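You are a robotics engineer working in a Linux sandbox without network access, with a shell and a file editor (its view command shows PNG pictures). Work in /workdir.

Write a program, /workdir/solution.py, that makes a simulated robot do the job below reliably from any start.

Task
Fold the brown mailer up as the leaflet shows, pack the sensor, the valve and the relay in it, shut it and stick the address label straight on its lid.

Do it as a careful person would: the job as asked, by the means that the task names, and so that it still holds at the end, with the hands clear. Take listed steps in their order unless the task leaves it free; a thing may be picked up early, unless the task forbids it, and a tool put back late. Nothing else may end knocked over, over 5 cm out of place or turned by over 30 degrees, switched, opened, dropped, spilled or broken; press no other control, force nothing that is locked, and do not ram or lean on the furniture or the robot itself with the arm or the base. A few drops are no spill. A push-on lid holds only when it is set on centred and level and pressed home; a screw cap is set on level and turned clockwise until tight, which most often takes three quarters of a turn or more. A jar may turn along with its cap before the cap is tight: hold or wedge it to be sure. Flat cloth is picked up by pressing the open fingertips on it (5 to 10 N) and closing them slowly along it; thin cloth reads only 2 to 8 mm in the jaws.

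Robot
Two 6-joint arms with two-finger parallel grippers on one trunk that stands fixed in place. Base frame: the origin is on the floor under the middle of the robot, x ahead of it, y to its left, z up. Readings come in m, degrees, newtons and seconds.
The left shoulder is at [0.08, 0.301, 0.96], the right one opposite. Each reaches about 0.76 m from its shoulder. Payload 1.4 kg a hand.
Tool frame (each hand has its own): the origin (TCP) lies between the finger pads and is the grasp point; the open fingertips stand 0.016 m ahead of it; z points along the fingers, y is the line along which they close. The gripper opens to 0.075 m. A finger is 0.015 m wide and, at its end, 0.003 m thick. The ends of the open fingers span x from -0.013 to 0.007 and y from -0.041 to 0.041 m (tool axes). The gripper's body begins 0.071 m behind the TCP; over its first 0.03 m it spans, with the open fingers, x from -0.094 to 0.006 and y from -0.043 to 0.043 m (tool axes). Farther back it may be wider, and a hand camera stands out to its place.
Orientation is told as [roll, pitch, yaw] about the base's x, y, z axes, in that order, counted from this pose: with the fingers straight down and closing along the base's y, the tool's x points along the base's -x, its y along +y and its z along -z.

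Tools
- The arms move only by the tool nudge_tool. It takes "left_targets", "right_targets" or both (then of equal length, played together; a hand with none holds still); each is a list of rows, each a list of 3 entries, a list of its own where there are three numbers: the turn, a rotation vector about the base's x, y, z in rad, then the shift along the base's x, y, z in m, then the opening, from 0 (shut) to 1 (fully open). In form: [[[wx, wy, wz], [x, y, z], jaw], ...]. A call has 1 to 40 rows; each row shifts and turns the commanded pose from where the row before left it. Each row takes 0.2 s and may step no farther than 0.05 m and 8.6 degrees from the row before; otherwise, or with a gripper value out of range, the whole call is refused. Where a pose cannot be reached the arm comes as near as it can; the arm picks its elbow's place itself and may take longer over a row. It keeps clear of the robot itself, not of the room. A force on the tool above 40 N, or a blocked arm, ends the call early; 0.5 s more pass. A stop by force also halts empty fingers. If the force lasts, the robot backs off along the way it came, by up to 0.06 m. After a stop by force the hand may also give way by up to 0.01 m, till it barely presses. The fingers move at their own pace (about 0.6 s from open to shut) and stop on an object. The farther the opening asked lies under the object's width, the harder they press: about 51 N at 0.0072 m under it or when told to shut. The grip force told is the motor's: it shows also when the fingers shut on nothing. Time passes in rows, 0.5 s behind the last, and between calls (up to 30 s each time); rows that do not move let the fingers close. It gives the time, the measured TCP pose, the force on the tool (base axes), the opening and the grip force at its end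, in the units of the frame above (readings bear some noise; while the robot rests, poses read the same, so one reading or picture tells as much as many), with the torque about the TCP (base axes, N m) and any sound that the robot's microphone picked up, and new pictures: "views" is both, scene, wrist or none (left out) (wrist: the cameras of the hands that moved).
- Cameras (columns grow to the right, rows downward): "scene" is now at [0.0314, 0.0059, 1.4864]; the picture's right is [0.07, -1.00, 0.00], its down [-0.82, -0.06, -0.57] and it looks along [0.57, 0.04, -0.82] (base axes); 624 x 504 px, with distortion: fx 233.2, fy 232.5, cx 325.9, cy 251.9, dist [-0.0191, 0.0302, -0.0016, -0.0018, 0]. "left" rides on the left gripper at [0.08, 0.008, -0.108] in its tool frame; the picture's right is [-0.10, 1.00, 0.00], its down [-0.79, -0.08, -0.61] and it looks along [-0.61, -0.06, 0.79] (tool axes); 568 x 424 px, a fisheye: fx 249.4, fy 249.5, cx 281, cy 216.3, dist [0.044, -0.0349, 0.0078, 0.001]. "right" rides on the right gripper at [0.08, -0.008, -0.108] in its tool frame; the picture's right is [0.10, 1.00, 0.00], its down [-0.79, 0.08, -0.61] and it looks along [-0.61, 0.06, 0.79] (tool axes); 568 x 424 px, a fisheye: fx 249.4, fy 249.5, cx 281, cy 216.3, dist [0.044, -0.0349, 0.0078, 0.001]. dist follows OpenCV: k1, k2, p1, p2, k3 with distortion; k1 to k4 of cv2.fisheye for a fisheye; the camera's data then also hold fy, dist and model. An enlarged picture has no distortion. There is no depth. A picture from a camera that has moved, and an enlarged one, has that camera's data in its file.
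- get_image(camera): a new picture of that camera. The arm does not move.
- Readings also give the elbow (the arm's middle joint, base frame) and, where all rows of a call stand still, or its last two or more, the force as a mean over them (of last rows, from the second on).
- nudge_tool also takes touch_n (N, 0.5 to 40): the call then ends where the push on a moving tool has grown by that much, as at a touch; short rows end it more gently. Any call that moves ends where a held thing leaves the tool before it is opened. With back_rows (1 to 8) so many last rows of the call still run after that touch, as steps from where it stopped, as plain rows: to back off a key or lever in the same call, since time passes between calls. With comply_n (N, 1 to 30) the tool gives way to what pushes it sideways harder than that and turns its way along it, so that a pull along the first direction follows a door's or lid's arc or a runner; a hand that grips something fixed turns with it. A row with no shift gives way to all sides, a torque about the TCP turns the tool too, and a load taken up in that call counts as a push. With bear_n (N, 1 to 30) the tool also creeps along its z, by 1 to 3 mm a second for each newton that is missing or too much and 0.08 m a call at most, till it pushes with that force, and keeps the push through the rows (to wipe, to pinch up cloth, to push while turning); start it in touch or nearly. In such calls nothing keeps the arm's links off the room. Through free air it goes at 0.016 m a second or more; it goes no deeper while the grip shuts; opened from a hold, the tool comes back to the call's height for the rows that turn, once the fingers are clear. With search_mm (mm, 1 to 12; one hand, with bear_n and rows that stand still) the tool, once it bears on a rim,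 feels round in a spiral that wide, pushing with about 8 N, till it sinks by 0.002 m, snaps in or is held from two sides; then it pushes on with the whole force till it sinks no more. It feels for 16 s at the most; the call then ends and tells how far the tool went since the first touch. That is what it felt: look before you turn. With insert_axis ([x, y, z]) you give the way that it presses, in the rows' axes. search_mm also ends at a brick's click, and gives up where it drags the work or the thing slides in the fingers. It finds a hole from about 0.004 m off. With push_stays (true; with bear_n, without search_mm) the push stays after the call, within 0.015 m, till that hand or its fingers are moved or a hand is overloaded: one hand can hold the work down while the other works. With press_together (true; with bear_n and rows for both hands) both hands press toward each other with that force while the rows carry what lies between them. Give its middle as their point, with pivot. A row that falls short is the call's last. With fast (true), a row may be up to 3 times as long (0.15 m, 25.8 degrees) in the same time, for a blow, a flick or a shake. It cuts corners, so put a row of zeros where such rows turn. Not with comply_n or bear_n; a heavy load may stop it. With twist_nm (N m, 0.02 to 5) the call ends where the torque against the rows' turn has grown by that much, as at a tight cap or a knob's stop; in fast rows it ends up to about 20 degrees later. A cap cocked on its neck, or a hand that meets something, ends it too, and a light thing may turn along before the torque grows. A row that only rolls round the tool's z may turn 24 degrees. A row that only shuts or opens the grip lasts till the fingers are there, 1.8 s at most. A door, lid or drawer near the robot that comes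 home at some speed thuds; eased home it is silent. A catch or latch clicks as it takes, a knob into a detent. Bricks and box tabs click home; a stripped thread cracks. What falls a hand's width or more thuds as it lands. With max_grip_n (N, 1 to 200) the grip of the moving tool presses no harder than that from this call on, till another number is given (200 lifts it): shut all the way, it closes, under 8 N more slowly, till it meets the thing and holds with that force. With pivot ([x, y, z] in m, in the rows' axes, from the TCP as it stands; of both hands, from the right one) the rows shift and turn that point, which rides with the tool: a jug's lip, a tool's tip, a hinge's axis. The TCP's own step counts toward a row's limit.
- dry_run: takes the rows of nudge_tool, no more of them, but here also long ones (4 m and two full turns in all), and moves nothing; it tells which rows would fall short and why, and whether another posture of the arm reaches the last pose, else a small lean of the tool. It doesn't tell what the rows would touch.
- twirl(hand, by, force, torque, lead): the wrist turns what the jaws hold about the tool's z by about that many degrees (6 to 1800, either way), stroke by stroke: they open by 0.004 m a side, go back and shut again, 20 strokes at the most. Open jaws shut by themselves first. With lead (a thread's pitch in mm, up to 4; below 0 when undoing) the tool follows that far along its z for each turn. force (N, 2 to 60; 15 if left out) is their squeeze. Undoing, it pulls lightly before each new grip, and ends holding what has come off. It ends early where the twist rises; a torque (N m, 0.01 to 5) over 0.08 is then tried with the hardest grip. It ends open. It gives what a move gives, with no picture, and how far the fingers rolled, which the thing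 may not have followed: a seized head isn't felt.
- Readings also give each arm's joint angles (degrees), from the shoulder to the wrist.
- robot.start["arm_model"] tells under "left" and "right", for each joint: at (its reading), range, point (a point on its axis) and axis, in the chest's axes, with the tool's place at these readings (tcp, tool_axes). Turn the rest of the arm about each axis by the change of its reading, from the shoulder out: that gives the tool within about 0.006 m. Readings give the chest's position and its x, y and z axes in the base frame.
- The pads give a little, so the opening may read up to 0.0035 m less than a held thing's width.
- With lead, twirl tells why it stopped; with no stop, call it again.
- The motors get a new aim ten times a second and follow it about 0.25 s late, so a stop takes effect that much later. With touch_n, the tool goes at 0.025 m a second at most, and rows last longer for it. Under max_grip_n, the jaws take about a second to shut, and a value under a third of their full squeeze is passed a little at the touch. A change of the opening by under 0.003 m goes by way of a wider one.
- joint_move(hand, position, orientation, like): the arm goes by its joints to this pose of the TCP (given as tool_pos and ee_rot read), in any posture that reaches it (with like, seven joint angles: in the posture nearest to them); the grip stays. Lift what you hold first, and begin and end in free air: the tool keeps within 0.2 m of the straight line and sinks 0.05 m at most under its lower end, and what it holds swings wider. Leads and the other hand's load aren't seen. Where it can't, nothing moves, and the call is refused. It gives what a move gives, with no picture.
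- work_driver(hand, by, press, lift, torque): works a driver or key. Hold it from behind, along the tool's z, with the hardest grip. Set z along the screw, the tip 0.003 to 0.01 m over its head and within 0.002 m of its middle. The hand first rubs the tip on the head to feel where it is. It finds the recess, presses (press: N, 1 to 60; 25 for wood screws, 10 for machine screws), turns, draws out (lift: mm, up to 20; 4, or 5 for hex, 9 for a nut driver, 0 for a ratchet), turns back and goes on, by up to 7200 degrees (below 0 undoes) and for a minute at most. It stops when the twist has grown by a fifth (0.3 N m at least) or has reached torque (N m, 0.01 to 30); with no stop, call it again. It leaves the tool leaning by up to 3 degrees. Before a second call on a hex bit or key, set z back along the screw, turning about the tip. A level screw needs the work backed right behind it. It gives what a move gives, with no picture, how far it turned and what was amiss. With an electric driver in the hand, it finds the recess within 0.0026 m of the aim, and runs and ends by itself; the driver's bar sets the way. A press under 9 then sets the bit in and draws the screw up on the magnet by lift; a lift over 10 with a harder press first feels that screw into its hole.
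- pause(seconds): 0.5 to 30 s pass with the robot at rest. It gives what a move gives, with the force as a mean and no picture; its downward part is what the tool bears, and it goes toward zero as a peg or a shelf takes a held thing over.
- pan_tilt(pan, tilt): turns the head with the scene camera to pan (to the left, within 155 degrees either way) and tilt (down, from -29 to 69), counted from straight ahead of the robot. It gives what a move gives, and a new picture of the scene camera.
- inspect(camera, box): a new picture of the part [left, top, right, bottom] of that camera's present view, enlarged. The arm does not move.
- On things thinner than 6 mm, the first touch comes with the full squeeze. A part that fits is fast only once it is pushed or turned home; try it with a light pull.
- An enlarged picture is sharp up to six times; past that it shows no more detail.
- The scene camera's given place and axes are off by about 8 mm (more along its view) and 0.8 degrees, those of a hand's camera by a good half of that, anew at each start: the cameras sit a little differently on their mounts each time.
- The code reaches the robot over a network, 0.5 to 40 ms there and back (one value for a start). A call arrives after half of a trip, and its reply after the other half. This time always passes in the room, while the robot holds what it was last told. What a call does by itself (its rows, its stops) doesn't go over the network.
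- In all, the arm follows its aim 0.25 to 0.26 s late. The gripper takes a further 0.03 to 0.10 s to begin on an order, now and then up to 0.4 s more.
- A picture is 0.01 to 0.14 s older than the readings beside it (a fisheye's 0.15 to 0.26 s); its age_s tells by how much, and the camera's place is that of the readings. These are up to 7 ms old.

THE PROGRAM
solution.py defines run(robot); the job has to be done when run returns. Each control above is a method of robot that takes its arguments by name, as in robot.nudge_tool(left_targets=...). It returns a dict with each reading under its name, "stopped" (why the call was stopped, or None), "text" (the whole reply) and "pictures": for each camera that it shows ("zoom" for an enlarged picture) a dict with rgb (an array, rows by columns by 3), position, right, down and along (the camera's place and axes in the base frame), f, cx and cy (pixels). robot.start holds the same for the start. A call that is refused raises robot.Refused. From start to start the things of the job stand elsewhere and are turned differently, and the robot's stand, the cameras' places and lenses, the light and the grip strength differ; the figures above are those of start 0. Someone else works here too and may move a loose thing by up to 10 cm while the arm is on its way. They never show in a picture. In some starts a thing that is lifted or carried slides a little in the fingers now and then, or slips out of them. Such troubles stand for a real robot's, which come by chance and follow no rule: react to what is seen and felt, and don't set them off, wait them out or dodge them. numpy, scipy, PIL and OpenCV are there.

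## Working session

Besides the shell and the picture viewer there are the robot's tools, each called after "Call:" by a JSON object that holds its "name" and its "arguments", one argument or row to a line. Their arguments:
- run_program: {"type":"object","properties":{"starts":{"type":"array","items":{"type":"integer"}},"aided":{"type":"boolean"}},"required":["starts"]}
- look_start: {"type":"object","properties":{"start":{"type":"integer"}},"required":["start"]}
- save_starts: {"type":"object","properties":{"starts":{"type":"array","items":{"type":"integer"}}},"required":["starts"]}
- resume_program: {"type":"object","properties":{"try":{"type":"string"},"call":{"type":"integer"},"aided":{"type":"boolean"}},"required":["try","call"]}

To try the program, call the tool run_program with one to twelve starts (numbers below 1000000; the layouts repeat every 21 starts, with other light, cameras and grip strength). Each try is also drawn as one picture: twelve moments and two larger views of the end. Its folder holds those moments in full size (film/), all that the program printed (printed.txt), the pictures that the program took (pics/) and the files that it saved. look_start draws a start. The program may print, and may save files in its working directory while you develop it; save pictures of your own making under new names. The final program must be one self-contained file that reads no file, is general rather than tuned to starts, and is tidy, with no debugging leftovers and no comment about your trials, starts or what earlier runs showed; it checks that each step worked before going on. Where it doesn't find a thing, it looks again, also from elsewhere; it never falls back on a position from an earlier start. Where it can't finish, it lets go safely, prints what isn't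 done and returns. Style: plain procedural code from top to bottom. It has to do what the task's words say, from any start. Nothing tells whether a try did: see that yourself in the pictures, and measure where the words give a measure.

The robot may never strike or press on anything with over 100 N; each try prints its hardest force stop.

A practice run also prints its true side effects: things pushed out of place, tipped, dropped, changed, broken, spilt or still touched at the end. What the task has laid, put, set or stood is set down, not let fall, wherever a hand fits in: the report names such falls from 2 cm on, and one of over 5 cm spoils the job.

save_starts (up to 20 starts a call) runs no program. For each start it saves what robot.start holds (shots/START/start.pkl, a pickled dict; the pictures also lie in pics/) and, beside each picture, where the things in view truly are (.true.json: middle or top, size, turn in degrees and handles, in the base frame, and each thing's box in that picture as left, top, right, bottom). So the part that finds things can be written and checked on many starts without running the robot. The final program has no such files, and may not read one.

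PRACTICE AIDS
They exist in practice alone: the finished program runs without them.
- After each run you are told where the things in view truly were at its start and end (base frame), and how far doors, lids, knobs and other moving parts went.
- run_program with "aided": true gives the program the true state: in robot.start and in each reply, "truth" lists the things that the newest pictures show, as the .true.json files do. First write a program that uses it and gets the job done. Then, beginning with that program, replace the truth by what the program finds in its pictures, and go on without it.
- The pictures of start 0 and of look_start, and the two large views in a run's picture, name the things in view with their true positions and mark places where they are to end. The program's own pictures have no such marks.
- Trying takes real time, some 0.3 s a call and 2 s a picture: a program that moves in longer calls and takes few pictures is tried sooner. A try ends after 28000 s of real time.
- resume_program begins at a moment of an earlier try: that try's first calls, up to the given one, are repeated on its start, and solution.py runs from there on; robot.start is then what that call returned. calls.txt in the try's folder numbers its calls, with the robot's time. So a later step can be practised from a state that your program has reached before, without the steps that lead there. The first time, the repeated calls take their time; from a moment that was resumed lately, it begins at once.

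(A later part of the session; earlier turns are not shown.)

```bash
cd /workdir; cat src/e_find.py src/h_lid.py; cat dev/e32.py
```

```text
# ---------------------------------------------------------------- finding the mailer, and where the hands truly are

MOUNT = {'left': twist(np.array([79.8, 7.9, -107.3, -28.43, -31.37, 91.77])),
         'right': twist(np.array([79.8, -7.9, -107.3, -30.55, -27.72, 81.10]))}
FINGER_EDGE = np.array([(6.5, 44.5, -8), (6, 40, 16), (6, 37.5, 16), (-6, 37.5, 16), (-27, 38, -8)])


def picture(camera):
    call('pause', seconds=0.5)
    return prepare(dict(call('get_image', camera=camera)['pictures'][camera]))


def scene_camera(pic):
    return camera_pose(pic) @ S['scene']


def hand_camera(h):
    return tool_pose(h) @ S[h]['mount']


def enlarged(place, half):
    """An enlarged picture of what the scene camera sees round a place."""
    view = S['view']
    p = at(inv(scene_camera(view)), place)
    u, v = project(view, p)
    size = view['f'] * half / p[2]
    height, width = view['rgb'].shape[:2]
    box = np.clip([u - size, v - 0.8 * size, u + size, v + 0.8 * size], 0, [width - 1, height - 1] * 2)
    return prepare(dict(call('inspect', camera='scene', box=[int(b) for b in box])['pictures']['zoom']))


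def from_above(pic, camera, image, height=0, scale=3):
    """An image of a camera laid on the table's plane; rows run along x and columns along y, scale mm each."""
    x, y = np.mgrid[100:900:scale, -700:700:scale].astype(float)
    return sample(image, project(pic, at(inv(camera), np.stack([x, y, np.full_like(x, TABLE + height)], -1))))


def find_blank(pic):
    """The pose of the flat blank, by trying its shape at every turn."""
    brown = from_above(pic, scene_camera(pic), pic['brown'], scale=5)
    brown = np.pad(2 * brown - 1, 70, constant_values=-1)
    best = (-1e9, None)
    for yaw in range(0, 360, 4):
        shape = np.zeros((141, 141), np.float32)
        for _, _, _, outline in PANELS.values():
            corners = np.array(outline) @ turn(Z, yaw)[:2, :2].T / 5 + 70
            cv2.fillPoly(shape, [np.round(corners[:, ::-1]).astype(np.int32)], 1)
        _, score, _, (j, i) = cv2.minMaxLoc(cv2.matchTemplate(brown, shape, cv2.TM_CCORR))
        if score / shape.sum() > best[0]:
            best = (score / shape.sum(), flat_pose(100 + 5 * i, -700 + 5 * j, yaw))
    return best[1] if best[0] > 0.3 else None


def fit_mount(h, pic):
    """The hand camera's place on the hand, from the open fingertips in front of the card."""
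    rgb = pic['rgb'].astype(np.float32)
    red = rgb[..., 0] - 0.8 * rgb[..., 2]
    t = np.r_[np.arange(0.1, 0.95, 0.07), 1.3, 1.5, 1.7, np.arange(3.1, 3.95, 0.07)]
    edge = np.column_stack([np.interp(t, range(5), c) for c in FINGER_EDGE.T])
    ahead = np.column_stack([np.interp(t + 0.01, range(5), c) for c in FINGER_EDGE.T])
    edge, ahead = (np.vstack([e, e * [1, -1, 1]]) for e in (edge, ahead))
    v = np.zeros(3)

    def pixels(v, points=edge):
        return project(pic, at(inv(shift(v) @ MOUNT[h]), points))

    for reach in (14, 10, 5, 3, 3):
        px = pixels(v)
        normal = unit(pixels(v, ahead) - px)[:, ::-1] * [-1, 1] * np.sign(edge[:, 1:2])
        steps = np.arange(-reach, reach + 0.1, 0.25)
        line = px[:, None] + steps[:, None] * normal[:, None]
        rise = (sample(red, line + normal[:, None]) - sample(red, line - normal[:, None])).clip(0)
        rise *= (rise > 0.6 * rise.max(1, keepdims=True)) & (abs(steps - steps[rise.argmax(1), None]) < 2)
        good = rise.max(1) > 0.4 * np.percentile(rise.max(1), 80)
        found = px + normal * ((rise @ steps) / (rise.sum(1) + 1e-9))[:, None]
        fit = least_squares(lambda v: np.r_[np.sum((pixels(v) - found) * normal, 1)[good], v / 10], v,
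                            loss='cauchy', f_scale=reach / 5)
        v = fit.x
    return shift(v) @ MOUNT[h] if (abs(fit.fun) < 1).sum() > 0.7 * len(edge) else None


def sight(pic, camera, box):
    """The flat blank's pose in a camera, from a guess that may be some degrees off."""
    pivot = shift(0, 0, -200 if 'dist' in pic else 0)

    def explain(v):
        return [inv(camera @ pivot @ twist(v) @ inv(pivot)) @ box], {}

    v, share = fit_outline([pic], explain, [15] * 3 + [4] * 3, (40, 40, 30, 20, 12, 7, 4, 3, 3))
    return explain(v)[0][0] if share > 0.5 else None


def find_mailer():
    """Finds the flat blank with the scene camera, and by it that camera's true height and tilt."""
    for pan, tilt in ((0, 58), (15, 50), (-15, 64)):
        S['view'] = prepare(dict(call('pan_tilt', pan=pan, tilt=tilt)['pictures']['scene']))
        box = find_blank(S['view'])
        if box is None:
            continue
        pic = enlarged(at(box, [0, 70, 0]), 330)
        T = sight(pic, scene_camera(pic), box)
        if T is not None:
            S['box'] = box
            return pic, T
    raise Failed('the flat mailer is not to be seen')


def calibrate(scene_pic, scene_sight):
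    """Finds the offsets of all joints and the cameras' true places from views of the flat blank."""
    views = []
    centre = at(S['box'], [0, 30, 0])
    for h, s in SIDE.items():
        mounts = []
        for yaw, lean, height in ((20, (0, 0), 70), (80, (0, -0.3), 90), (-35, (0.3, -0.2), 100), (45, (0.1, 0), 60)):
            frame = flat_pose(np.clip(centre[0], 380, 440), s * max(s * centre[1] + 20, -30), -s * yaw)
            travel(**{h: [aim([-40, 0, height], [lean[0], s * lean[1], -1], Y, frame=frame, jaw=OPEN)]})
            pic = picture(h)
            mounts.append(fit_mount(h, pic))
            T = sight(pic, hand_camera(h), S['box'])
            if T is not None:
                views.append((h, read_joints(h), T))
        travel(**{h: [aside(h)]})
        mounts = [m for m in mounts if m is not None]
        if not mounts or sum(v[0] == h for v in views) < 2:
            raise Failed('the %s camera does not show the blank and the fingers' % h)
        S[h]['mount'] = shift(np.median([m[:3, 3] for m in mounts], 0) - MOUNT[h][:3, 3]) @ MOUNT[h]

    def misses(v):
        box = S['box'] @ flat_pose(*v[:3], 0)
        scene = inv(camera_pose(scene_pic)) @ box @ inv(scene_sight)
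        out = [scene[:3, 3] / 6, rotvec(scene) / 0.5, v[3:] / 2]
        for h, q, T in views:
            seen = box @ inv(S[h]['mount'] @ T)
            told = forward(h, q + (v[3:9] if h == 'left' else v[9:]))
            out += [(seen - told)[:3, 3] / 1.5, rotvec(seen @ inv(told)) / [0.4, 0.4, 0.8], (seen - forward(h, q))[:3, 3] / 10]
        return np.concatenate(out)

    fit = least_squares(misses, np.zeros(15), loss='soft_l1')
    v = fit.x
    S['box'] = S['box'] @ flat_pose(*v[:3], 0)
    S['scene'] = inv(camera_pose(scene_pic)) @ S['box'] @ inv(scene_sight)
    for h, offsets in (('left', v[3:9]), ('right', v[9:])):
        S[h]['offsets'] = offsets
        S[h]['way'] = way(forward(h, S[h]['q'] + offsets))
    debug('calibration', v[3:9], v[9:], [S[h]['mount'][:3, 3] - MOUNT[h][:3, 3] for h in SIDE], round(np.sqrt(np.mean(fit.fun ** 2)), 2), len(views))


def look(h=None, moved=3, unsure=None, half=290, needed=True):
    """Updates the mailer's pose and unsure folds from the scene camera, or these and the hand's pose from its camera.

    Returns the share of the outline that fits; a needed look fails where that is small.
    """
    unsure = unsure or {}
    pic = S['picture'] = picture(h) if h else enlarged(at(S['box'], [0, 40, 60]), half)
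    if h:
        S[h]['local'] = np.zeros(6)
    camera = tool_pose(h) if h else scene_camera(pic)

    def state(v):
        folds = {**S['folds'], **{name: S['folds'].get(name, 0) + a for name, a in zip(unsure, v[9:])}}
        return S['box'] @ flat_pose(*v[:3], 0), folds

    def explain(v):
        box, folds = state(v)
        return [inv(twist_at(camera, v[3:9]) @ S[h]['mount'] if h else camera @ twist(v[3:9])) @ box], folds

    own = np.array([1.5, 1.5, 2, 0.6, 0.6, 1] if h else [0.3] * 3 + [0.03] * 3)
    share, v = 0, None
    for far, loose in ((moved, 1), (moved, 5)) if h else ((moved, 1), (20, 1), (50, 1)):
        spread = np.r_[far, far, min(far / 2.5, 12), loose * own, list(unsure.values())]
        fit = (fit_outline([pic], explain, spread, (30, 20) * (loose > 1) + (20, 12, 7, 4, 3, 3)) if h else
               fit_outline([pic], explain, spread, (12, 7, 4, 3, 3), fit_shape(pic, explain, spread)))
        if v is None or fit[1] > share + 0.1:
            v, share = fit
        if share > (0.8 if h else 0.6):
            break
    debug('look', h or '', v[:3], v[3:9] if h else dict(zip(unsure, [round(state(v)[1][k]) for k in unsure])), round(share, 2), overlay=(pic, explain(v)[0][0], state(v)[1]))
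    if share > 0.4:
        S['box'], S['folds'] = state(v)
        if h:
            S[h]['local'] = v[3:9]
    if h:
        S[h]['way'] = {**S[h]['way'], 'pose': twist_at(forward(h, S[h]['q'] + S[h]['offsets']), S[h]['local'] - S[h]['trim'])}
    require(share > 0.4 or not needed, 'the mailer does not look as it should')
    return share


def see_front_ear(h):
    """Measures a front ear by its upper edge in the last picture."""
    pic, name = S['picture'], 'front_ear' + LETTER[h]
    T, edge = inv(scene_camera(pic)) @ S['box'], np.multiply([(100, 120.5), (120, 120.5), (141, 108.7)], (-SIDE[h], -1))
    plain, angle = max((fluting(pic, T, {**S['folds'], name: a}, name, edge), a) for a in range(-60, 121, 3))
    debug('ear', round(plain, 2), angle)
    if plain > 0.07:
        S['folds'][name] = angle
    return fold(name)


def flap_shows(h):
    """Whether the last picture shows card beside a side wall."""
    points = [[(-SIDE[h] * x, y, 0) for x in (120, 130, 140)] for y in range(-40, 41, 10)]
    return sample(S['picture']['brown'], project(S['picture'], at(inv(scene_camera(S['picture'])) @ S['box'], points))).mean() > 0.3


# ---------------------------------------------------------------- shutting the lid

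CORNER = 40  # how far from the tuck flap's crease the fingertips lie
TUCK = 114  # how far the tuck flap is creased
SHUT = 85  # from this angle on the lid counts as shut
SQUEEZE = 124  # how far it is bent while the lid comes down; it clears the front wall from 105 degrees on


def lid_angle():
    return fold('back') + fold('lid') - 90


def panel(name, lid, **more):
    """The pose of a panel with the lid at an angle from upright; in the end the back wall gives way."""
    back = np.interp(lid, [20, 50], [S['folds']['back'], 88])
    return S['box'] @ panel_poses({**S['folds'], 'back': back, 'lid': lid + 90 - back, **more})[name]


def backed(w, by, **more):
    """The same way, drawn back along the fingers."""
    return shifted(w, -by * Z, np.zeros(3), frame=w['pose'], **more)


def steer(h, hold, ways, step=8):
    """Like pinned, but after each way the command is corrected by what the hand has missed it by."""
    for w in ways:
        pinned(h, hold, [w], step)
        debug('steer', miss(h), S['box'][:3, :3].T @ S[h]['trim'][:3])
        S[h]['trim'][:3] = np.clip(S[h]['trim'][:3] - 0.6 * S['box'][:3, :3] @ miss(h), -30, 30)


def on_wing(h, angle, down=0):
    """The way that pinches a wing of the upright lid."""
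    s, name = SIDE[h], 'wing' + LETTER[h]
    w = aim([-116 * s, 194, CARD / 2], [s * sin(62), -cos(62), 0], -s * Z, frame=panel(name, lid_angle(), **{name: angle}), jaw=0)
    return {**w, 'force': -down * Z}


def turn_wings():
    """Pinches both wings and turns them in, one after the other."""
    first = {h: on_wing(h, max(18, fold('wing' + LETTER[h]))) for h in SIDE}
    travel(**{h: [shifted(w, [-90 * SIDE[h], -5, 45], jaw=56), shifted(w, [-42 * SIDE[h], 3, 20])] for h, w in first.items()})
    move(step=12, **{h: [shifted(w)] for h, w in first.items()})
    for h in SIDE:
        settle(h, close=2, tries=2)
    move(rest=2, **{h: [w] for h, w in first.items()})
    rep('left', 'pinch'); rep('right', 'pinch')
    require(min(map(gap, SIDE)) > 0.8, 'the fingers have missed a wing')
    there = (60, 80, 100, 115, 115, 100, 80, 55)
    angles = [(a, a) for a in (25, 40)] + [(a, 40) for a in there] + [(55, a) for a in there]
    move(step=14, **{h: [on_wing(h, pair[i], 1) for pair in angles] for i, h in enumerate(SIDE)})
    move(step=15, **{h: [on_wing(h, 55)] + [backed(on_wing(h, 55), 0, jaw=30)] * 2 + [backed(on_wing(h, 55), 50)] for h in SIDE})
    S['folds'].update(wingL=55, wingR=55)
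    park()


def round_wing(h, angle, effort=1):
    """The way of one finger on a wing's outer face, while the other one comes behind the lid."""
    s = SIDE[h]
    along, normal = -s * X * cos(angle) + Z * sin(angle), s * X * sin(angle) + Z * cos(angle)
    place = [-82.7 * s, 186, CARD / 2] + 40 * along - 2 * normal
    jaw = place[2] + np.interp(angle, [90, 135], [12, 2])
    force = np.interp(angle, [50, 100, 140, 170], [0, 5, 5, 0]) * s * X + np.interp(angle, [50, 70, 100], [0, 1, 0]) * Z
    return aim(place, [s * sin(70), -cos(70), 0], -s * Z, [-6, -s * jaw / 2, 16], effort * force, panel('lid', lid_angle()), jaw=jaw)


def flatten_wing(h):
    """Squeezes a wing flat onto the lid, so that it then stays square to it."""
    s, g = SIDE[h], OTHER[h]
    hold = aim([30 * s, -61, 42], [-0.45 * s, 0, -1], -s * Y, force=-14 * Z, jaw=0)
    rest = S['folds']['wing' + LETTER[h]]
    first = round_wing(h, rest - 12, 0)
    travel(**{h: [shifted(first, [-55 * s, -8, 12], jaw=first['jaw']), shifted(first, -10 * s * X)], g: [idle(hold, 90, jaw=30), idle(hold, 40)]})
    move(step=10, **{h: [first], g: [idle(hold)] + [idle(hold, jaw=0)] * 3 + [hold]})
    steer(h, hold, [round_wing(h, a) for a in np.linspace(rest + 10, 135, 5)], 9)
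    pinned(h, hold, [round_wing(h, 150), shifted(round_wing(h, 178), -8 * s * X, jaw=0)] + [shifted(round_wing(h, 178), -8 * s * X, jaw=0)] * 3, 9)
    rep(h, 'flat')
    S[h]['trim'] = np.zeros(6)
    pinned(h, hold, [shifted(round_wing(h, a, 0), -8 * s * X, jaw=round_wing(h, a)['jaw']) for a in (165, 145, 125, 105)] + [
        shifted(round_wing(h, 90, 0), [-15 * s, -5, 0], jaw=70), shifted(round_wing(h, 90, 0), [-70 * s, -5, 20])], 14)
    lift(90, **{g: 30})
    S['folds']['wing' + LETTER[h]] = 95
    park()


def on_rim(h):
    """The way of shut fingers that hold the box down by the top of a side wall."""
    s = SIDE[h]
    return aim([-90 * s, -25, 69], [s * sin(42), 0.25, -cos(42)], -X, [3, 2.5 * s, 16], -17 * Z, jaw=0)


def hold_rim():
    hold = on_rim('right')
    travel(right=[shifted(backed(hold, 70), -30 * Y, jaw=0), idle(hold, 10)])
    settle('right', close=1)
    move(step=8, right=[idle(hold), hold])
    return hold


def turn_tuck(hold):
    """Pinches the tuck flap and turns it forward, while the lid leans back to give the wrist room."""
    upright = lid_angle()

    def pinch(lid, tuck, push=0):
        return aim([-38, 274, CARD / 2], [sin(40), -cos(40), 0], -Z, frame=panel('tuck', lid, tuck=tuck), jaw=0) | {
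            'force': -push * panel('lid', lid)[:3, 2]}

    first = pinch(upright - 4, max(24, fold('tuck')))
    travel(left=[shifted(first, [-80, -10, 45], jaw=60), shifted(first, [-30, -6, 42])])
    move(step=10, left=[first | {'jaw': None}])
    settle('left', close=2, tries=2)
    move(rest=2, left=[first])
    rep('left', 'pinch')
    require(gap('left') > 0.8, 'the fingers have missed the tuck flap')
    back = next(a for a in range(-24, -46, -2) if margin('left', pinch(a, TUCK + 2)['pose']) > 1 or a < -42)
    pinned('left', hold, [pinch(upright + t * (back - upright), t * (TUCK + 2), 1.5 + 1.5 * t) for t in np.linspace(0.3, 1, 7)], 10)
    rep('left', 'turned %d' % back); peek('turned', c=(0, 40, 110), half=200)
    rest = 0.56 * TUCK - 7
    pinned('left', hold, [pinch(back + t * (25 - back), TUCK + t * (rest - 22 - TUCK), 3 - 4.5 * t) for t in np.linspace(0.2, 1, 5)], 14)
    free = backed(pinch(8, rest), 0, jaw=30)
    pinned('left', hold, [pinch(8, rest), free, free, backed(free, 55), shifted(backed(free, 55), -60 * X)], 15)
    S['folds'].update(lid=98 - S['folds']['back'], tuck=rest)


def tip_lid(hold):
    """Pushes the lid forward from behind, so that it stays within the arm's reach."""
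    def behind(lid, force=0):
        return aim([-58, 222, -7], [sin(70), -cos(70), 0], -Z, force=force * Z, frame=panel('lid', lid), jaw=0)

    start = lid_angle() - 7
    travel(left=[shifted(behind(start), [-55, -8, 12], jaw=0)])
    pinned('left', hold, [behind(start)] + [behind(a, 2) for a in np.linspace(start + 12, 52, 5)], 12)
    rep('left', 'tipped')
    pinned('left', hold, [behind(a) for a in (45, 30, 15)] + [shifted(behind(15), [-70, 0, 30])], 15)
    S['folds']['lid'] = 112 - S['folds']['back']
    lift(right=0)


def astride(place, lean, point, force, jaw):
    """The way of the left hand, which comes from the side and has its fingers one behind the other."""
    return aim(place, 1.8 * X + Y * sin(lean) - Z * cos(lean), Y * cos(lean) + Z * sin(lean), point, force, jaw=jaw)


def on_corner(lid, tuck, effort=1):
    """The way with one fingertip on the lid and one on the tuck flap, and the crease between them close to the palm."""
    L, T = (inv(S['box']) @ panel(name, lid, tuck=tuck) for name in ('lid', 'tuck'))
    rear, front = at(L, [25, 239 - CORNER, -0.5]), at(T, [25, 239 + CORNER, -0.5])
    push = np.interp(tuck, [S['folds']['tuck'], TUCK], [0, 3.5])
    force = push * T[:3, 2] + (180 - push * (CORNER + 115 * cos(tuck))) / (115 - CORNER) * L[:3, 2] - 0.5 * push * L[:3, 1]
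    return astride((rear + front) / 2, max(lid + tuck / 2 - 90, -50), [6, 0, 16], effort * force, np.linalg.norm(rear - front))


def on_lid(lid, lean, force, jaw=OPEN):
    """The way of the rear fingertip on the lid, which pushes square to it."""
    T = inv(S['box']) @ panel('lid', lid)
    return astride(at(T, [25, 239 - CORNER, -0.5]), lean, [6, jaw / 2, 16], force * T[:3, 2], jaw)


def tuck_in(hold):
    """Takes the corner of lid and tuck flap between the fingers, and swings it down till the flap is in the box."""
    lid, tuck = lid_angle() + 2, S['folds']['tuck'] + 8
    first = on_corner(lid, tuck, 0)
    travel(left=[shifted(first, [-80, 0, 45], jaw=first['jaw']), shifted(first, [-10, 10, 30])])
    move(step=10, left=[shifted(first, [0, 4, 4])])
    settle('left', close=2)
    trim = S['left']['trim'].copy()
    for t in np.linspace(0, 1, 6):
        now = max(lid, 30 + 14 * t)
        pinned('left', hold, [on_corner(now, np.interp(t, [0, 0.8, 1], [tuck, SQUEEZE - 4, SQUEEZE]))])
        debug('steer', miss('left'), S['box'][:3, :3].T @ S['left']['trim'][:3])
        along = panel('lid', now)[:3, 1]
        off = S['box'][:3, :3] @ miss('left')
        S['left']['trim'][:3] -= 0.6 * (t < 0.7) * (off - along * min(off @ along, 0))
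    pinned('left', hold, [on_corner(max(a, lid), SQUEEZE) for a in (52, 58, 64)], 6)
    rep('left'); peek('swing', c=(0, 20, 90), half=170)
    S['left']['trim'] = trim
    pinned('left', hold, [on_lid(70, 25, 3, 56), on_lid(73, 8, 3, 62), on_lid(78, -8, 4, 66)], 6)
    rep('left'); peek('let go', c=(0, 20, 90), half=170)


def press_lid(hold):
    pinned('left', hold, [on_lid(90, -10, 6, 66), on_lid(90, -10, 11, 66)], 6)
    rep('left', 'pressed'); peek('pressed', c=(0, 20, 60), half=150)
    lift(120, left=66, right=0)
    S['folds'].update(lid=181 - fold('back'), tuck=85)


def see_lid():
    """Measures from the side how far the lid is shut."""
    def folds(lid):
        return {**S['folds'], 'lid': lid + 90 - fold('back'), 'tuck': 85 if lid > 66 else 48}

    travel(left=[aim([-125, 0, 170], X - Z, Y, jaw=OPEN)], right=[parked('right') | {'jaw': None}])
    pic = without_fingers('left')
    T, worth = inv(hand_camera('left')) @ S['box'], (pic['brown'] - 0.4) * pic['valid']
    S['folds'] = folds(max(range(10, 92, 3), key=lambda lid: (mailer_mask(pic, T, panel_poses(folds(lid))) * worth).sum()))
    debug('lid', lid_angle())
    look('left', 6, dict(back=3, lid=5, tuck=6))
    S['left']['local'] = np.zeros(6)
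    travel(left=[parked('left')])
    look(moved=8, needed=False)

def run(robot):
    D['file']=True
    if STATE: restore(robot)
    else: begin(robot); S['step']=0
    while S['step']<len(STEPS):
        what,*a=STEPS[S['step']]
        if not attempt(*a):
            _print('FAILED in',what,'call',D['n'])
            try: withdraw()
            except Exception: print(traceback.format_exc())
            return
        S['step']+=1; checkpoint('%02d'%S['step']); print('   done:',what)
        if S['step']==globals().get('UNTIL'): break
```

```bash
cd /workdir; cat src/g_parts.py
```

```text
# ---------------------------------------------------------------- the table

def cell(p):
    """The row and column of places in a picture from above."""
    return tuple(np.moveaxis(np.clip((np.asarray(p)[..., :2] - (100, -700)) / 3, 0, (266, 466)).round().astype(int), -1, 0))


def blank_outline(pose):
    return at(pose, np.vstack([points[0][::3] for points, _ in RIMS.values()]))


def spots(places, radius):
    """A picture from above of all that is near some places."""
    free = np.ones((267, 467), np.uint8)
    free[cell(places)] = 0
    return 3 * cv2.distanceTransform(free, cv2.DIST_L2, 5) < radius


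def find_table():
    """The table's front and left edge: the first straight borders outward from the blank."""
    log = np.log(from_above(S['view'], scene_camera(S['view']), S['view']['rgb'][..., 0].astype(np.float32)) + 6)
    log = np.ma.array(log, mask=spots(blank_outline(S['box']), 65))
    row, column = cell(at(S['box'], [0, 50, 0]))

    def border(strip):
        step = strip[2:] - strip[:-2]
        step = abs(np.ma.median(step, 1).filled(0)) * (step.count(1) > 70)
        return 3 * np.argmax(np.r_[step, 1] > 0.1)

    S['front'] = 100 + 3 * (row + 30) - border(log[row + 30::-1, max(column - 130, 0):column + 150])
    first = cell([S['front'] + 30, 0])[0]
    S['edge'] = -700 + 3 * column + border(log[first:first + 150, column:].T)


def on_table(place, inside):
    return S['front'] + inside < place[0] < S['front'] + 680 and S['edge'] - 1000 + inside < place[1] < S['edge'] - inside


def map_room(parts):
    """How far each place is from the things on the table that are neither the blank nor a part."""
    log = np.log(from_above(S['view'], scene_camera(S['view']), S['view']['rgb'].astype(np.float32).mean(2)) + 6)
    busy = abs(cv2.GaussianBlur(log, (0, 0), 1) - cv2.GaussianBlur(log, (0, 0), 2.5)) > 0.05
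    x, y = np.mgrid[100:900:3, -700:700:3]
    busy &= (x > S['front'] + 20) & (y < S['edge'] - 20) & (y > S['edge'] - 970)
    floor = np.mgrid[-230:231:6, -124:300:6].reshape(2, -1).T
    floor = np.c_[floor, 0 * floor[:, 0]][FLAT[floor[:, 1] + 150, floor[:, 0] + 250] > 0]
    busy &= ~spots(at(S['box'], floor), 20) & ~spots([p[:3, 3] for p in parts], 70)
    S['room'] = np.minimum(3 * cv2.distanceTransform((~busy).astype(np.uint8), cv2.DIST_L2, 5), 200).round()


# ---------------------------------------------------------------- finding the parts
# A part's own axes: the origin is on the table under the place to grip, x runs along it.

# The height of each part, its width, and its patches from above: colour, middle, length and width.
PARTS = {'valve': (18, 27, [('dark', 28, 28, 26), ('pale', -14, 56, 27)]),
         'relay': (21, 28, [('orange', -2.5, 30, 28), ('dark', 15, 5, 28)]),
         'sensor': (17, 42, [('blue', 0, 50, 42), ('pale', 0, 37, 22)])}


def colours(pic):
    """How blue, orange, dark and pale each pixel is, from 0 to 1, beside the table round it."""
    log = np.log(cv2.GaussianBlur(pic['rgb'].astype(np.float32), (0, 0), 0.6) + 6)
    grey = (abs(pic['warm']) < 0.1) & (pic['valid'] > 0)
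    grey &= log[..., 1] > np.percentile(log[..., 1][grey], 70) - 0.35
    small = cv2.resize(np.dstack([log[..., 1] * grey, grey]).astype(np.float32), None, fx=0.125, fy=0.125, interpolation=cv2.INTER_AREA)
    total, share = np.moveaxis(cv2.resize(cv2.GaussianBlur(small, (0, 0), 4), grey.shape[::-1]), -1, 0)
    light = log[..., 1] - (total + 0.01 * np.median(log[..., 1][grey])) / (share + 0.01)
    redder = log[..., 0] - log[..., 1]
    redder = (redder - np.median(redder[grey])) * pic['valid']
    plain = np.interp(abs(pic['warm']), [0.25, 0.4], [1, 0]) * pic['valid']
    maps = dict(blue=np.interp(pic['warm'], [-0.6, -0.35], [1, 0]) * pic['valid'],
                orange=np.interp(redder, [0.24, 0.31], [0, 1]),
                dark=np.interp(light, [-0.8, -0.5], [1, 0]) * plain, pale=np.interp(light, [-0.2, 0.05], [0, 1]) * plain,
                light=np.exp(light))
    return {k: m.astype(np.float32) for k, m in maps.items()}


def part_picture(name, yaw, foot):
    """The colours of a part as they show on the plane of its top, where its foot appears shifted; 1.5 mm a pixel."""
    patches = PARTS[name][2]
    picture = np.zeros((81, 81), np.uint8)
    for drop, shown in ((foot, [i for i, p in enumerate(patches) if p[3] > 25]), (0, range(len(patches)))):
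        for i in shown:
            _, x, length, width = patches[i]
            top = at(turn(Z, yaw), [(x + a * length / 2, b * width / 2, 0) for a in (1, -1) for b in (1, -1)])[:, :2]
            hull = cv2.convexHull(((np.vstack([top, top + drop])[:, ::-1] / 1.5 + 40) * 8).astype(np.int32))
            cv2.fillConvexPoly(picture, hull, 0 if np.any(drop) and patches[i][0] == 'pale' else i + 1, shift=3)
    return {k: np.isin(picture, [i + 1 for i, p in enumerate(patches) if p[0] == k]).astype(np.float32) for k, *_ in patches}


def valve_ports(light, yaw):
    """How well each place of a picture from above shows the valve's row of three dark ports."""
    x, y = np.mgrid[-60:61:1.5, -60:61:1.5]
    u, v = x * cos(yaw) + y * sin(yaw) + 14, y * cos(yaw) - x * sin(yaw)
    body = ((abs(u) < 24) & (abs(v) < 11)).astype(np.float32)
    ports = np.interp(np.hypot(wrap(u, 16.8), v), [3.5, 6.5], [0, 1])
    ports = (body * (ports - ports[body > 0].mean())).astype(np.float32)
    total, squares, fit = (cv2.matchTemplate(a, b, cv2.TM_CCORR) for a, b in ((light, body), (light ** 2, body), (light, ports)))
    return fit / np.linalg.norm(ports) / np.sqrt((squares - total ** 2 / body.sum()).clip(0) + 2)


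def without_fingers(h):
    """A picture of a hand's camera, in which the open fingers do not count."""
    pic = picture(h)
    finger = np.vstack([FINGER_EDGE, [(7, 52, -24), (7, 67, -46), (7, 67, -62), (7, 40, -62), (-96, 40, -62), (-72, 67, -46)]])
    for points in (finger, finger * [1, -1, 1], [(x, y, z) for x in (-96, 7) for y in (-50, 0, 50) for z in (-62, -110)]):
        hull = cv2.convexHull(project(pic, at(inv(S[h]['mount']), points)).astype(np.int32))
        cv2.fillConvexPoly(pic['valid'], hull, 0)
    pic['valid'] = cv2.erode(pic['valid'], np.ones((9, 9), np.uint8))
    return pic


def see_part(name, pic, camera, least, near=None):
    """The pose of a part in a picture, where it fits at least so well; or None."""
    height, _, patches = PARTS[name]
    maps = colours(pic)
    _, _, boxes, middles = cv2.connectedComponentsWithStats((from_above(pic, camera, maps[patches[0][0]], height) > 0.5).astype(np.uint8))
    places = [np.array([100 + 3 * i, -700 + 3 * j]) for (*_, area), (j, i) in zip(boxes, middles) if 20 < area < 500]
    if near is not None:
        places = [p for p in places + [near[:2, 3]] if np.linalg.norm(p - near[:2, 3]) < 130]
    found = [(least, None)]
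    for place in [np.r_[p, TABLE + height] for p in places if on_table(p, 20)]:
        x, y = np.mgrid[-105:106:1.5, -105:106:1.5]
        px = project(pic, at(inv(camera), place + np.stack([x, y, 0 * x], -1)))
        seen = {k: sample(m, px) for k, m in maps.items()}
        foot = (camera[:2, 3] - place[:2]) * height / (camera[2, 3] - TABLE)

        def fit(yaw):
            score = 0
            for k, shape in part_picture(name, yaw, foot).items():
                weight, rim = (0.4, 0) if k == 'pale' else (1, 4)
                shape = shape - 0.6 * (cv2.dilate(shape, np.ones((2 * rim + 1, 2 * rim + 1))) - shape)
                worth = np.sqrt(shape.clip(0).sum())
                score = score + np.dstack([cv2.matchTemplate(seen[k], shape, cv2.TM_CCORR) / worth, np.full((61, 61), worth)]) * weight
            score = score[..., 0] / score[..., 1]
            _, best, _, (j, i) = cv2.minMaxLoc(0.35 * score + 0.5 * valve_ports(seen['light'], yaw) if name == 'valve' else score)
            return best, place[0] + 1.5 * (i - 30), place[1] + 1.5 * (j - 30), yaw

        rough = max(fit(yaw) for yaw in range(0, 360, 15))[3]
        best, x, y, yaw = max(fit(rough + d) for d in range(-9, 10, 3))
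        debug('part', name, round(best, 2), round(x), round(y), yaw)
        found.append((best, flat_pose(x, y, yaw)))
    return max(found, key=lambda f: f[0])[1]


def find_parts(*names):
    """Finds parts with the scene camera: on the left first, then all over the table with the arms aside."""
    missing = list(names)
    for least in (0.52, 0.4):
        for x, y, half in ((480, 270, 340), (480, 330, 300), (450, 0, 250), (480, -300, 320), (680, 150, 300)):
            pic = enlarged([x, y, TABLE], half)
            for name in list(missing):
                part = see_part(name, pic, scene_camera(pic), least)
                if part is not None:
                    S['parts'][name] = part
                    missing.remove(name)
            if not missing:
                return
            travel(**{h: [aside(h)] for h in SIDE})
    raise Failed('the %s is not to be seen' % missing[0])


# ---------------------------------------------------------------- carrying the parts

HAND = np.array([(x, y, z) for x in (-96, -45, 7) for y in (-48, 48) for z in (-62, -84)] + [(0, -42, 16), (0, 42, 16)]
                + [(x, 0, -120) for x in (50, 80, 105)] + [(x, y, z) for x in (-80, -10) for y in (-35, 35) for z in (-140, -200, -260)])
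GRIP = 13.5  # how high over its foot a part is gripped
SLOTS = {'valve': (-48, 19), 'relay': (48, -19), 'sensor': (0, 0)}  # where each lies in the box, and how the hand leans there


def gripping(pose, slant, up=0, **more):
    """The way of fingers that have a part between them; they slant along its x axis."""
    return aim([0, 0, GRIP + up], [sin(slant), 0, -cos(slant)], Y, [0, 0, 8], frame=pose, **more)


def unhindered(h, ways):
    """Whether a hand passes these ways clear of the standing box, the feeder, the leaflet and what stands beside the table."""
    path = [ways[0]] + [w for a, b in zip(ways, ways[1:]) for w in between(h, a, {**b, 'free': True}, 45)]
    points = np.vstack([at(w['pose'], HAND) for w in path])
    x, y, z = at(inv(S['box']), points).T
    near_box = (abs(x) < 105) & (abs(y) < 72) & (z < 85) | (abs(x) < 150) & (y > 50) & (y < 110) & (z < 260)
    crowded = (S['room'][cell(points)] < 6) & (z < np.where(points[:, 0] > S['front'] + 480, 300, 90))
    beside = (points[:, 1] > S['edge'] + 20) & (points[:, 0] > S['front'] + 160) & (z < 260)
    return all(leeway(h, w['pose']) > 4 for w in ways) and not np.any(crowded | beside | near_box & (S['folds'].get('back', 0) > 45))


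def route_to(goal, slant):
    """The ways that take a held part over its place; into the box they lead over the left wall."""
    if goal[2, 3] < TABLE + 1:
        return [gripping(goal, slant, 60)]
    level = S['box'] @ flat_pose(0, 0, 90, 0)
    return [gripping(S['box'] @ flat_pose(-215, -10, 90, 0), slant, 90), gripping(level @ shift(0, -at(inv(S['box']), goal[:3, 3])[0], 0), slant, 90)]


def plan_grip(name, goal):
    """The hand, the part's pose as the jaws will turn it, and the slant, with which it can go to a goal; or None."""
    boxed = goal[2, 3] > TABLE + 1
    options = [(abs(skew) + abs(slant - (35 if boxed else 15)) / 2 + 25 * (spin % 180 > 0) + 60 * (h == 'right'), h, spin + skew, slant)
               for h in (['left'] if boxed else SIDE) for spin in range(0, 360, 90 if name == 'relay' and not boxed else 180)
               for skew in (0, 12, -12, 24, -24) for slant in (range(30, 46, 5) if boxed else range(0, 61, 10))]
    for _, h, spin, slant in sorted(options):
        part = S['parts'][name] @ turn(Z, spin)
        ways = [ready(h), gripping(part, slant, 60), gripping(part, slant), gripping(part, slant, 60)] + route_to(goal, slant)[:1]
        if unhindered(h, ways + [gripping(goal, slant)] * (not boxed)):
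            return h, part, slant


def drag_part(name, goal):
    """Drags a part that cannot be gripped toward a goal, with shut fingers on the far half of its top."""
    toward = unit((goal - S['parts'][name])[:3, 3] * [1, 1, 0])
    place = S['parts'][name][:3, 3] - 6 * toward
    length = np.clip(np.linalg.norm(goal[:2, 3] - place[:2]), 40, 110)
    radial = np.degrees(np.arctan2(place[1] - 300, place[0] - 60))
    for swing, slant, roll in itertools.product((0, -25, 25, -50, 50), (30, 40, 50, 57, 64), (0, 60, -60, 90, -90)):
        frame = flat_pose(*place[:2], radial + swing)
        fingers, pull = np.array([sin(slant), 0, -cos(slant)]), frame[:3, :3].T @ toward
        ways = [aim(along * pull + (PARTS[name][0] + up) * Z, fingers, at(turn(fingers, roll), Y), [6 * cos(roll), 0, 16],
                    force * (0.5 * pull * (along > 0) - Z), frame, jaw=0)
                for along, up, force in ((50, 80, 0), (0, 20, 0), (0, 0, 0), (0, 0, 4), (5, 0, 4), (length, 0, 4), (length, 0, 0), (length + 10, 60, 0))]
        if unhindered('left', [ready('left')] + ways):
            debug('drag', swing, slant, roll)
            travel(left=[ready('left')] + ways[:2])
            settle('left', close=2)
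            move(step=10, left=ways[2:4])
            rep('left')
            move(step=10, left=ways[4:])
            travel(left=[ready('left')])
            return
    raise Failed('the %s is out of reach' % name)


def come_over(name, goal):
    """Brings a hand over a part and follows the part if it has moved; returns the grip, or None where there is none."""
    for _ in range(3):
        plan = plan_grip(name, goal)
        if plan is None:
            return None
        h, part, slant = plan
        debug('carry', name, h, slant, round(heading(part)))
        travel(**{h: [ready(h), gripping(part, slant, 60, jaw=OPEN)]})
        seen = see_part(name, without_fingers(h), hand_camera(h), 0.39, part)
        debug('seen', None if seen is None else ((inv(S['parts'][name]) @ seen)[:2, 3], round(wrap(heading(seen) - heading(S['parts'][name]), 180))))
        if seen is not None and np.linalg.norm((seen - part)[:2, 3]) < 15 and abs(wrap(heading(seen) - heading(S['parts'][name]), 180)) < 25:
            return h, shift(*(seen - part)[:2, 3], 0) @ part, slant
        travel(**{h: [ready(h), parked(h)]})
        find_parts(name)
    plan = plan_grip(name, goal)
    if plan is not None:
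        travel(**{plan[0]: [ready(plan[0]), gripping(*plan[1:], 60, jaw=OPEN)]})
    return plan


def lower(h, goal, slant):
    """Lowers a held part onto its place, and tries a little to each side where it lands on something."""
    for aside in (0, 7, -7):
        place = goal @ shift(0, aside, 0)
        move(step=12, **{h: [gripping(place, slant, 30)]})
        settle(h, close=3, tries=2)
        move(step=6, **{h: [gripping(place, slant), gripping(place, slant, force=-Z)]})
        rep(h, 'down')
        if miss(h)[2] < 8:
            break
    move(rest=2, **{h: [gripping(place, slant, jaw=gap(h) + 8)]})
    S['carried'] = None
    move(step=12, **{h: [gripping(place, slant, 25)]})


def carry(name, goal):
    """Picks a part up and sets it down at a goal; tells whether it got there."""
    plan = come_over(name, goal)
    if plan is None:
        return False
    h, part, slant = plan
    width = PARTS[name][1]
    move(step=12, **{h: [gripping(part, slant, 30, jaw=width + 30), gripping(part, slant, 12)]})
    settle(h, close=3, tries=1)
    move(step=5, **{h: [gripping(part, slant)]})
    move(rest=3, **{h: [gripping(part, slant, jaw=0)]})
    S['carried'] = plan
    rep(h, 'grip')
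    move(step=15, **{h: [gripping(part, slant, 60)]})
    route = route_to(goal, slant)
    for passed, w in enumerate(route + [None]):
        if gap(h) < 10:
            S['carried'] = None
            travel(**{h: [S[h]['way']] + route[:passed][::-1] + [ready(h)]})
            return False
        if w:
            travel(**{h: [w]})
    lower(h, goal, slant)
    move(step=15, **{h: route[-1:]})
    travel(**{h: route[::-1] + [ready(h)]})
    return True


def free_place(name, taken):
    """A pose near the left arm, away from the places that are taken."""
    others = [p[:3, 3] for other, p in S['parts'].items() if other != name]
    x, y = np.mgrid[100:900:3, -700:700:3]
    free = ~taken & (S['room'] > 70) & (x > S['front'] + 60) & (y < S['edge'] - 55) & (np.hypot(x - 60, y - 300) < 620)
    for p in others:
        free &= np.hypot((x - p[0]) / 105, (y - p[1]) / 85) > 1
    if not free.any():
        raise Failed('there is no room for the %s' % name)
    best = np.argmin(np.where(free, np.hypot(x - 520, y - 330), 1e9))
    return flat_pose(x.flat[best], y.flat[best], 0)


def put_aside(name, taken):
    """Sets a part down near the left arm, or drags it closer where there is no grip for that."""
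    goal = free_place(name, taken)
    if plan_grip(name, goal) is None:
        drag_part(name, goal)
    else:
        carry(name, goal)


def clear_away(taken):
    """Takes the parts off the places that the blank and the hands need."""
    for _ in range(10):
        name = next((name for name, part in S['parts'].items() if taken[cell(part[:3, 3])]), None)
        if name is None:
            return
        put_aside(name, cv2.dilate(taken.astype(np.uint8), np.ones((7, 7))) > 0)
        park()
        find_parts(*PARTS)
    raise Failed('the parts cannot be cleared away')


def in_box(part):
    x, y, _ = at(inv(S['box']), part[:3, 3])
    return abs(x) < 85 and abs(y) < 58


def pack(name):
    """Lays a part in its place in the box."""
    x, lean = SLOTS[name]
    for _ in range(6):
        find_parts(name)
        if in_box(S['parts'][name]):
            return
        goal = S['box'] @ flat_pose(x, 2, 90, CARD + abs(lean) / 5) @ turn(X, lean, GRIP * Z)
        if plan_grip(name, goal) is None:
            put_aside(name, spots(area(S['box'], 170, -130, 400), 60))
            done = False
        else:
            done = carry(name, goal)
        check(5, lid=4)
        pic = enlarged(at(S['box'], [0, 0, 20]), 200)
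        part = see_part(name, pic, scene_camera(pic), 0.4, goal)
        debug('packed', name, done, None if part is None else (at(inv(S['box']), part[:3, 3])[:2], round(heading(inv(S['box']) @ part))), parts_truth())
        if done and part is not None and in_box(part):
            S['parts'][name] = part
            return
    raise Failed('the %s cannot be packed' % name)


# ---------------------------------------------------------------- bringing the blank into place

MIDDLE = shift(0, 35, 0)  # the point round which it is turned


def area(pose, half, near, far):
    """Points all over an oblong before the mailer's pose."""
    return at(pose, [(x, y, 0) for x in np.linspace(-half, half, half // 6) for y in np.linspace(near, far, (far - near) // 12)])


def crowding(points, wanted):
    return np.sum((wanted - S['room'][cell(points)]).clip(0) ** 2) / wanted ** 2


def work_pose():
    """Where the blank can be folded with room for the hands, and with the fewest parts in the way."""
    def cost(pose):
        x, y = pose[:2, 3]
        hands = np.vstack([area(pose, 320, -55, 85), area(pose, 190, -85, 200)])
        return 30 * crowding(hands, 10) + 10 * crowding(blank_outline(pose), 10) + abs(y) + 3 * max(y + 400 - S['edge'], 0) - x

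    return min((flat_pose(max(x, S['front'] + 78), y, -90) for x in (383, 389, 395) for y in range(-100, 141, 10)), key=cost)


def swept_by(route):
    """The points that the blank's outline passes on a route of (x, y, yaw) of its middle."""
    stations = np.vstack([np.linspace(a, b, 10) for a, b in zip(route, route[1:])])
    outline = blank_outline(inv(MIDDLE))[::2, :2] @ [1, 1j]
    points = outline * np.exp(1j * np.radians(stations[:, 2:])) + (stations[:, :2] @ [1, 1j])[:, None]
    return np.stack([points.real, points.imag], -1).reshape(-1, 2)


def station(pose):
    return np.array([*(pose @ MIDDLE)[:2, 3], heading(pose)])


def plan_route(goal):
    """The route to a pose that keeps the blank off the feeder and the leaflet, straight or by way of a place to turn."""
    a, b = station(S['box']), station(goal)
    short = wrap(b[2] - a[2])
    routes = []
    for spin in [short] + [short - 360 * np.sign(short)] * bool(abs(short) > 100):
        end = np.r_[b[:2], a[2] + spin]
        routes += [np.array([a, end])] + [np.array([a] + [(x, y, a[2] + t * spin) for t in turns] + [end])
                                         for x in range(int(b[0]) - 30, int(b[0]) + 60, 30) for y in range(-120, 151, 30)
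                                         for turns in ([0], [0.5], [1], [0, 1])]
    return min(routes, key=lambda r: crowding(swept_by(r), 18) / (len(r) - 1) + len(r) + abs(np.diff(r, axis=0)).sum() / 100)


def slide(goal):
    """Drags the blank toward (x, y, yaw) with the shut fingers of both hands, turning it by 50 degrees at the most."""
    start = station(S['box'])
    spin = wrap(goal[2] - start[2])
    path = np.r_[goal[:2] - start[:2], spin] / (abs(spin) // 50 + 1)

    def pressing(h, t, down, drag=0):
        s = SIDE[h]
        places = [at(flat_pose(*(start + u * path)[:2], (u - 0.5) * path[2]), [0, 100 * s, CARD + 1]) for u in (t, t + 0.01)]
        radial = (places[0] - [60, 300 * s, 0]) * [1, 1, 0]
        fingers = unit(radial) * np.clip((np.linalg.norm(radial) - 420) / 250, 0, 0.8) - Z
        return aim(places[0], fingers, at(turn(Z, (t - 0.5) * path[2]), Y), frame=np.eye(4), jaw=0,
                   force=down * (drag * unit(places[1] - places[0]) - Z))

    travel(**{h: [shifted(pressing(h, 0, 0), 90 * Z, jaw=0), shifted(pressing(h, 0, 0), 20 * Z)] for h in SIDE})
    move(step=8, **{h: [pressing(h, 0, 0), pressing(h, 0, 7)] for h in SIDE})
    move(step=15, rest=1, **{h: [pressing(h, t, 7, 0.55) for t in np.linspace(0, 1, 6)] for h in SIDE})
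    lift(left=0, right=0)
    S['box'] = flat_pose(*(start + path)) @ inv(MIDDLE)
    park()
    look(moved=25, half=330)


def slide_to(stop, slack):
    for _ in range(7):
        off = stop - station(S['box'])
        if max(np.linalg.norm(off[:2]) / 12, abs(wrap(off[2])) / 3.5) < slack:
            return
        slide(stop)
    raise Failed('the blank does not slide into place')


def place_blank():
    """Clears the parts away and slides the blank to where it is to be folded."""
    goal = S['place'] = work_pose()
    route = plan_route(goal)
    debug('route', route)
    later = S['later'] = shutting_pose(goal)
    hands = np.vstack([area(goal, 285, -45, 20), area(goal, 170, -130, 125), area(later, 165, -130, 400), blank_outline(goal)])
    clear_away(spots(swept_by(route), 55) | spots(hands, 50))
    for stop in route[1:-1]:
        slide_to(stop, 2)
    slide_to(route[-1], 1)


def shutting_pose(pose):
    """Where the box is packed and shut."""
    x = max(418, S['front'] + 72)
    y = min(range(-100, 141, 10), key=lambda y: 30 * crowding(area(flat_pose(x, y, -90), 125, -85, 85), 10) + abs(y - np.interp(pose[1, 3], [20, 60], [-30, 10])))
    return flat_pose(x, y, -90)


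def drag_box(goal):
    """Takes the box to a pose by its front wall."""
    for _ in range(3):
        if np.linalg.norm((goal - S['box'])[:2, 3]) < 10 and abs(wrap(heading(goal) - heading(S['box']))) < 2.5:
            return
        h = 'left' if S['box'][1, 3] > 60 else 'right'
        hold = on_front_wall(h, 0)
        travel(**{h: [idle(hold, 90, jaw=36), idle(hold, 45)]})
        move(step=12, **{h: [hold] + [{**hold, 'jaw': 0}] * 4})
        pull = 0.6 * unit((goal - S['box'])[:3, 3])
        S['box'] = goal
        move(step=10, rest=1, **{h: [{**on_front_wall(h, 0), 'force': pull}]})
        lift(90, **{h: 36})
        park()
        look(moved=8, unsure={'lid': 4})


def on_front_wall(h, down):
    return aim([-30 * SIDE[h], -61, 42], [0.45 * SIDE[h], 0, -1], SIDE[h] * Y, force=-down * Z)
```

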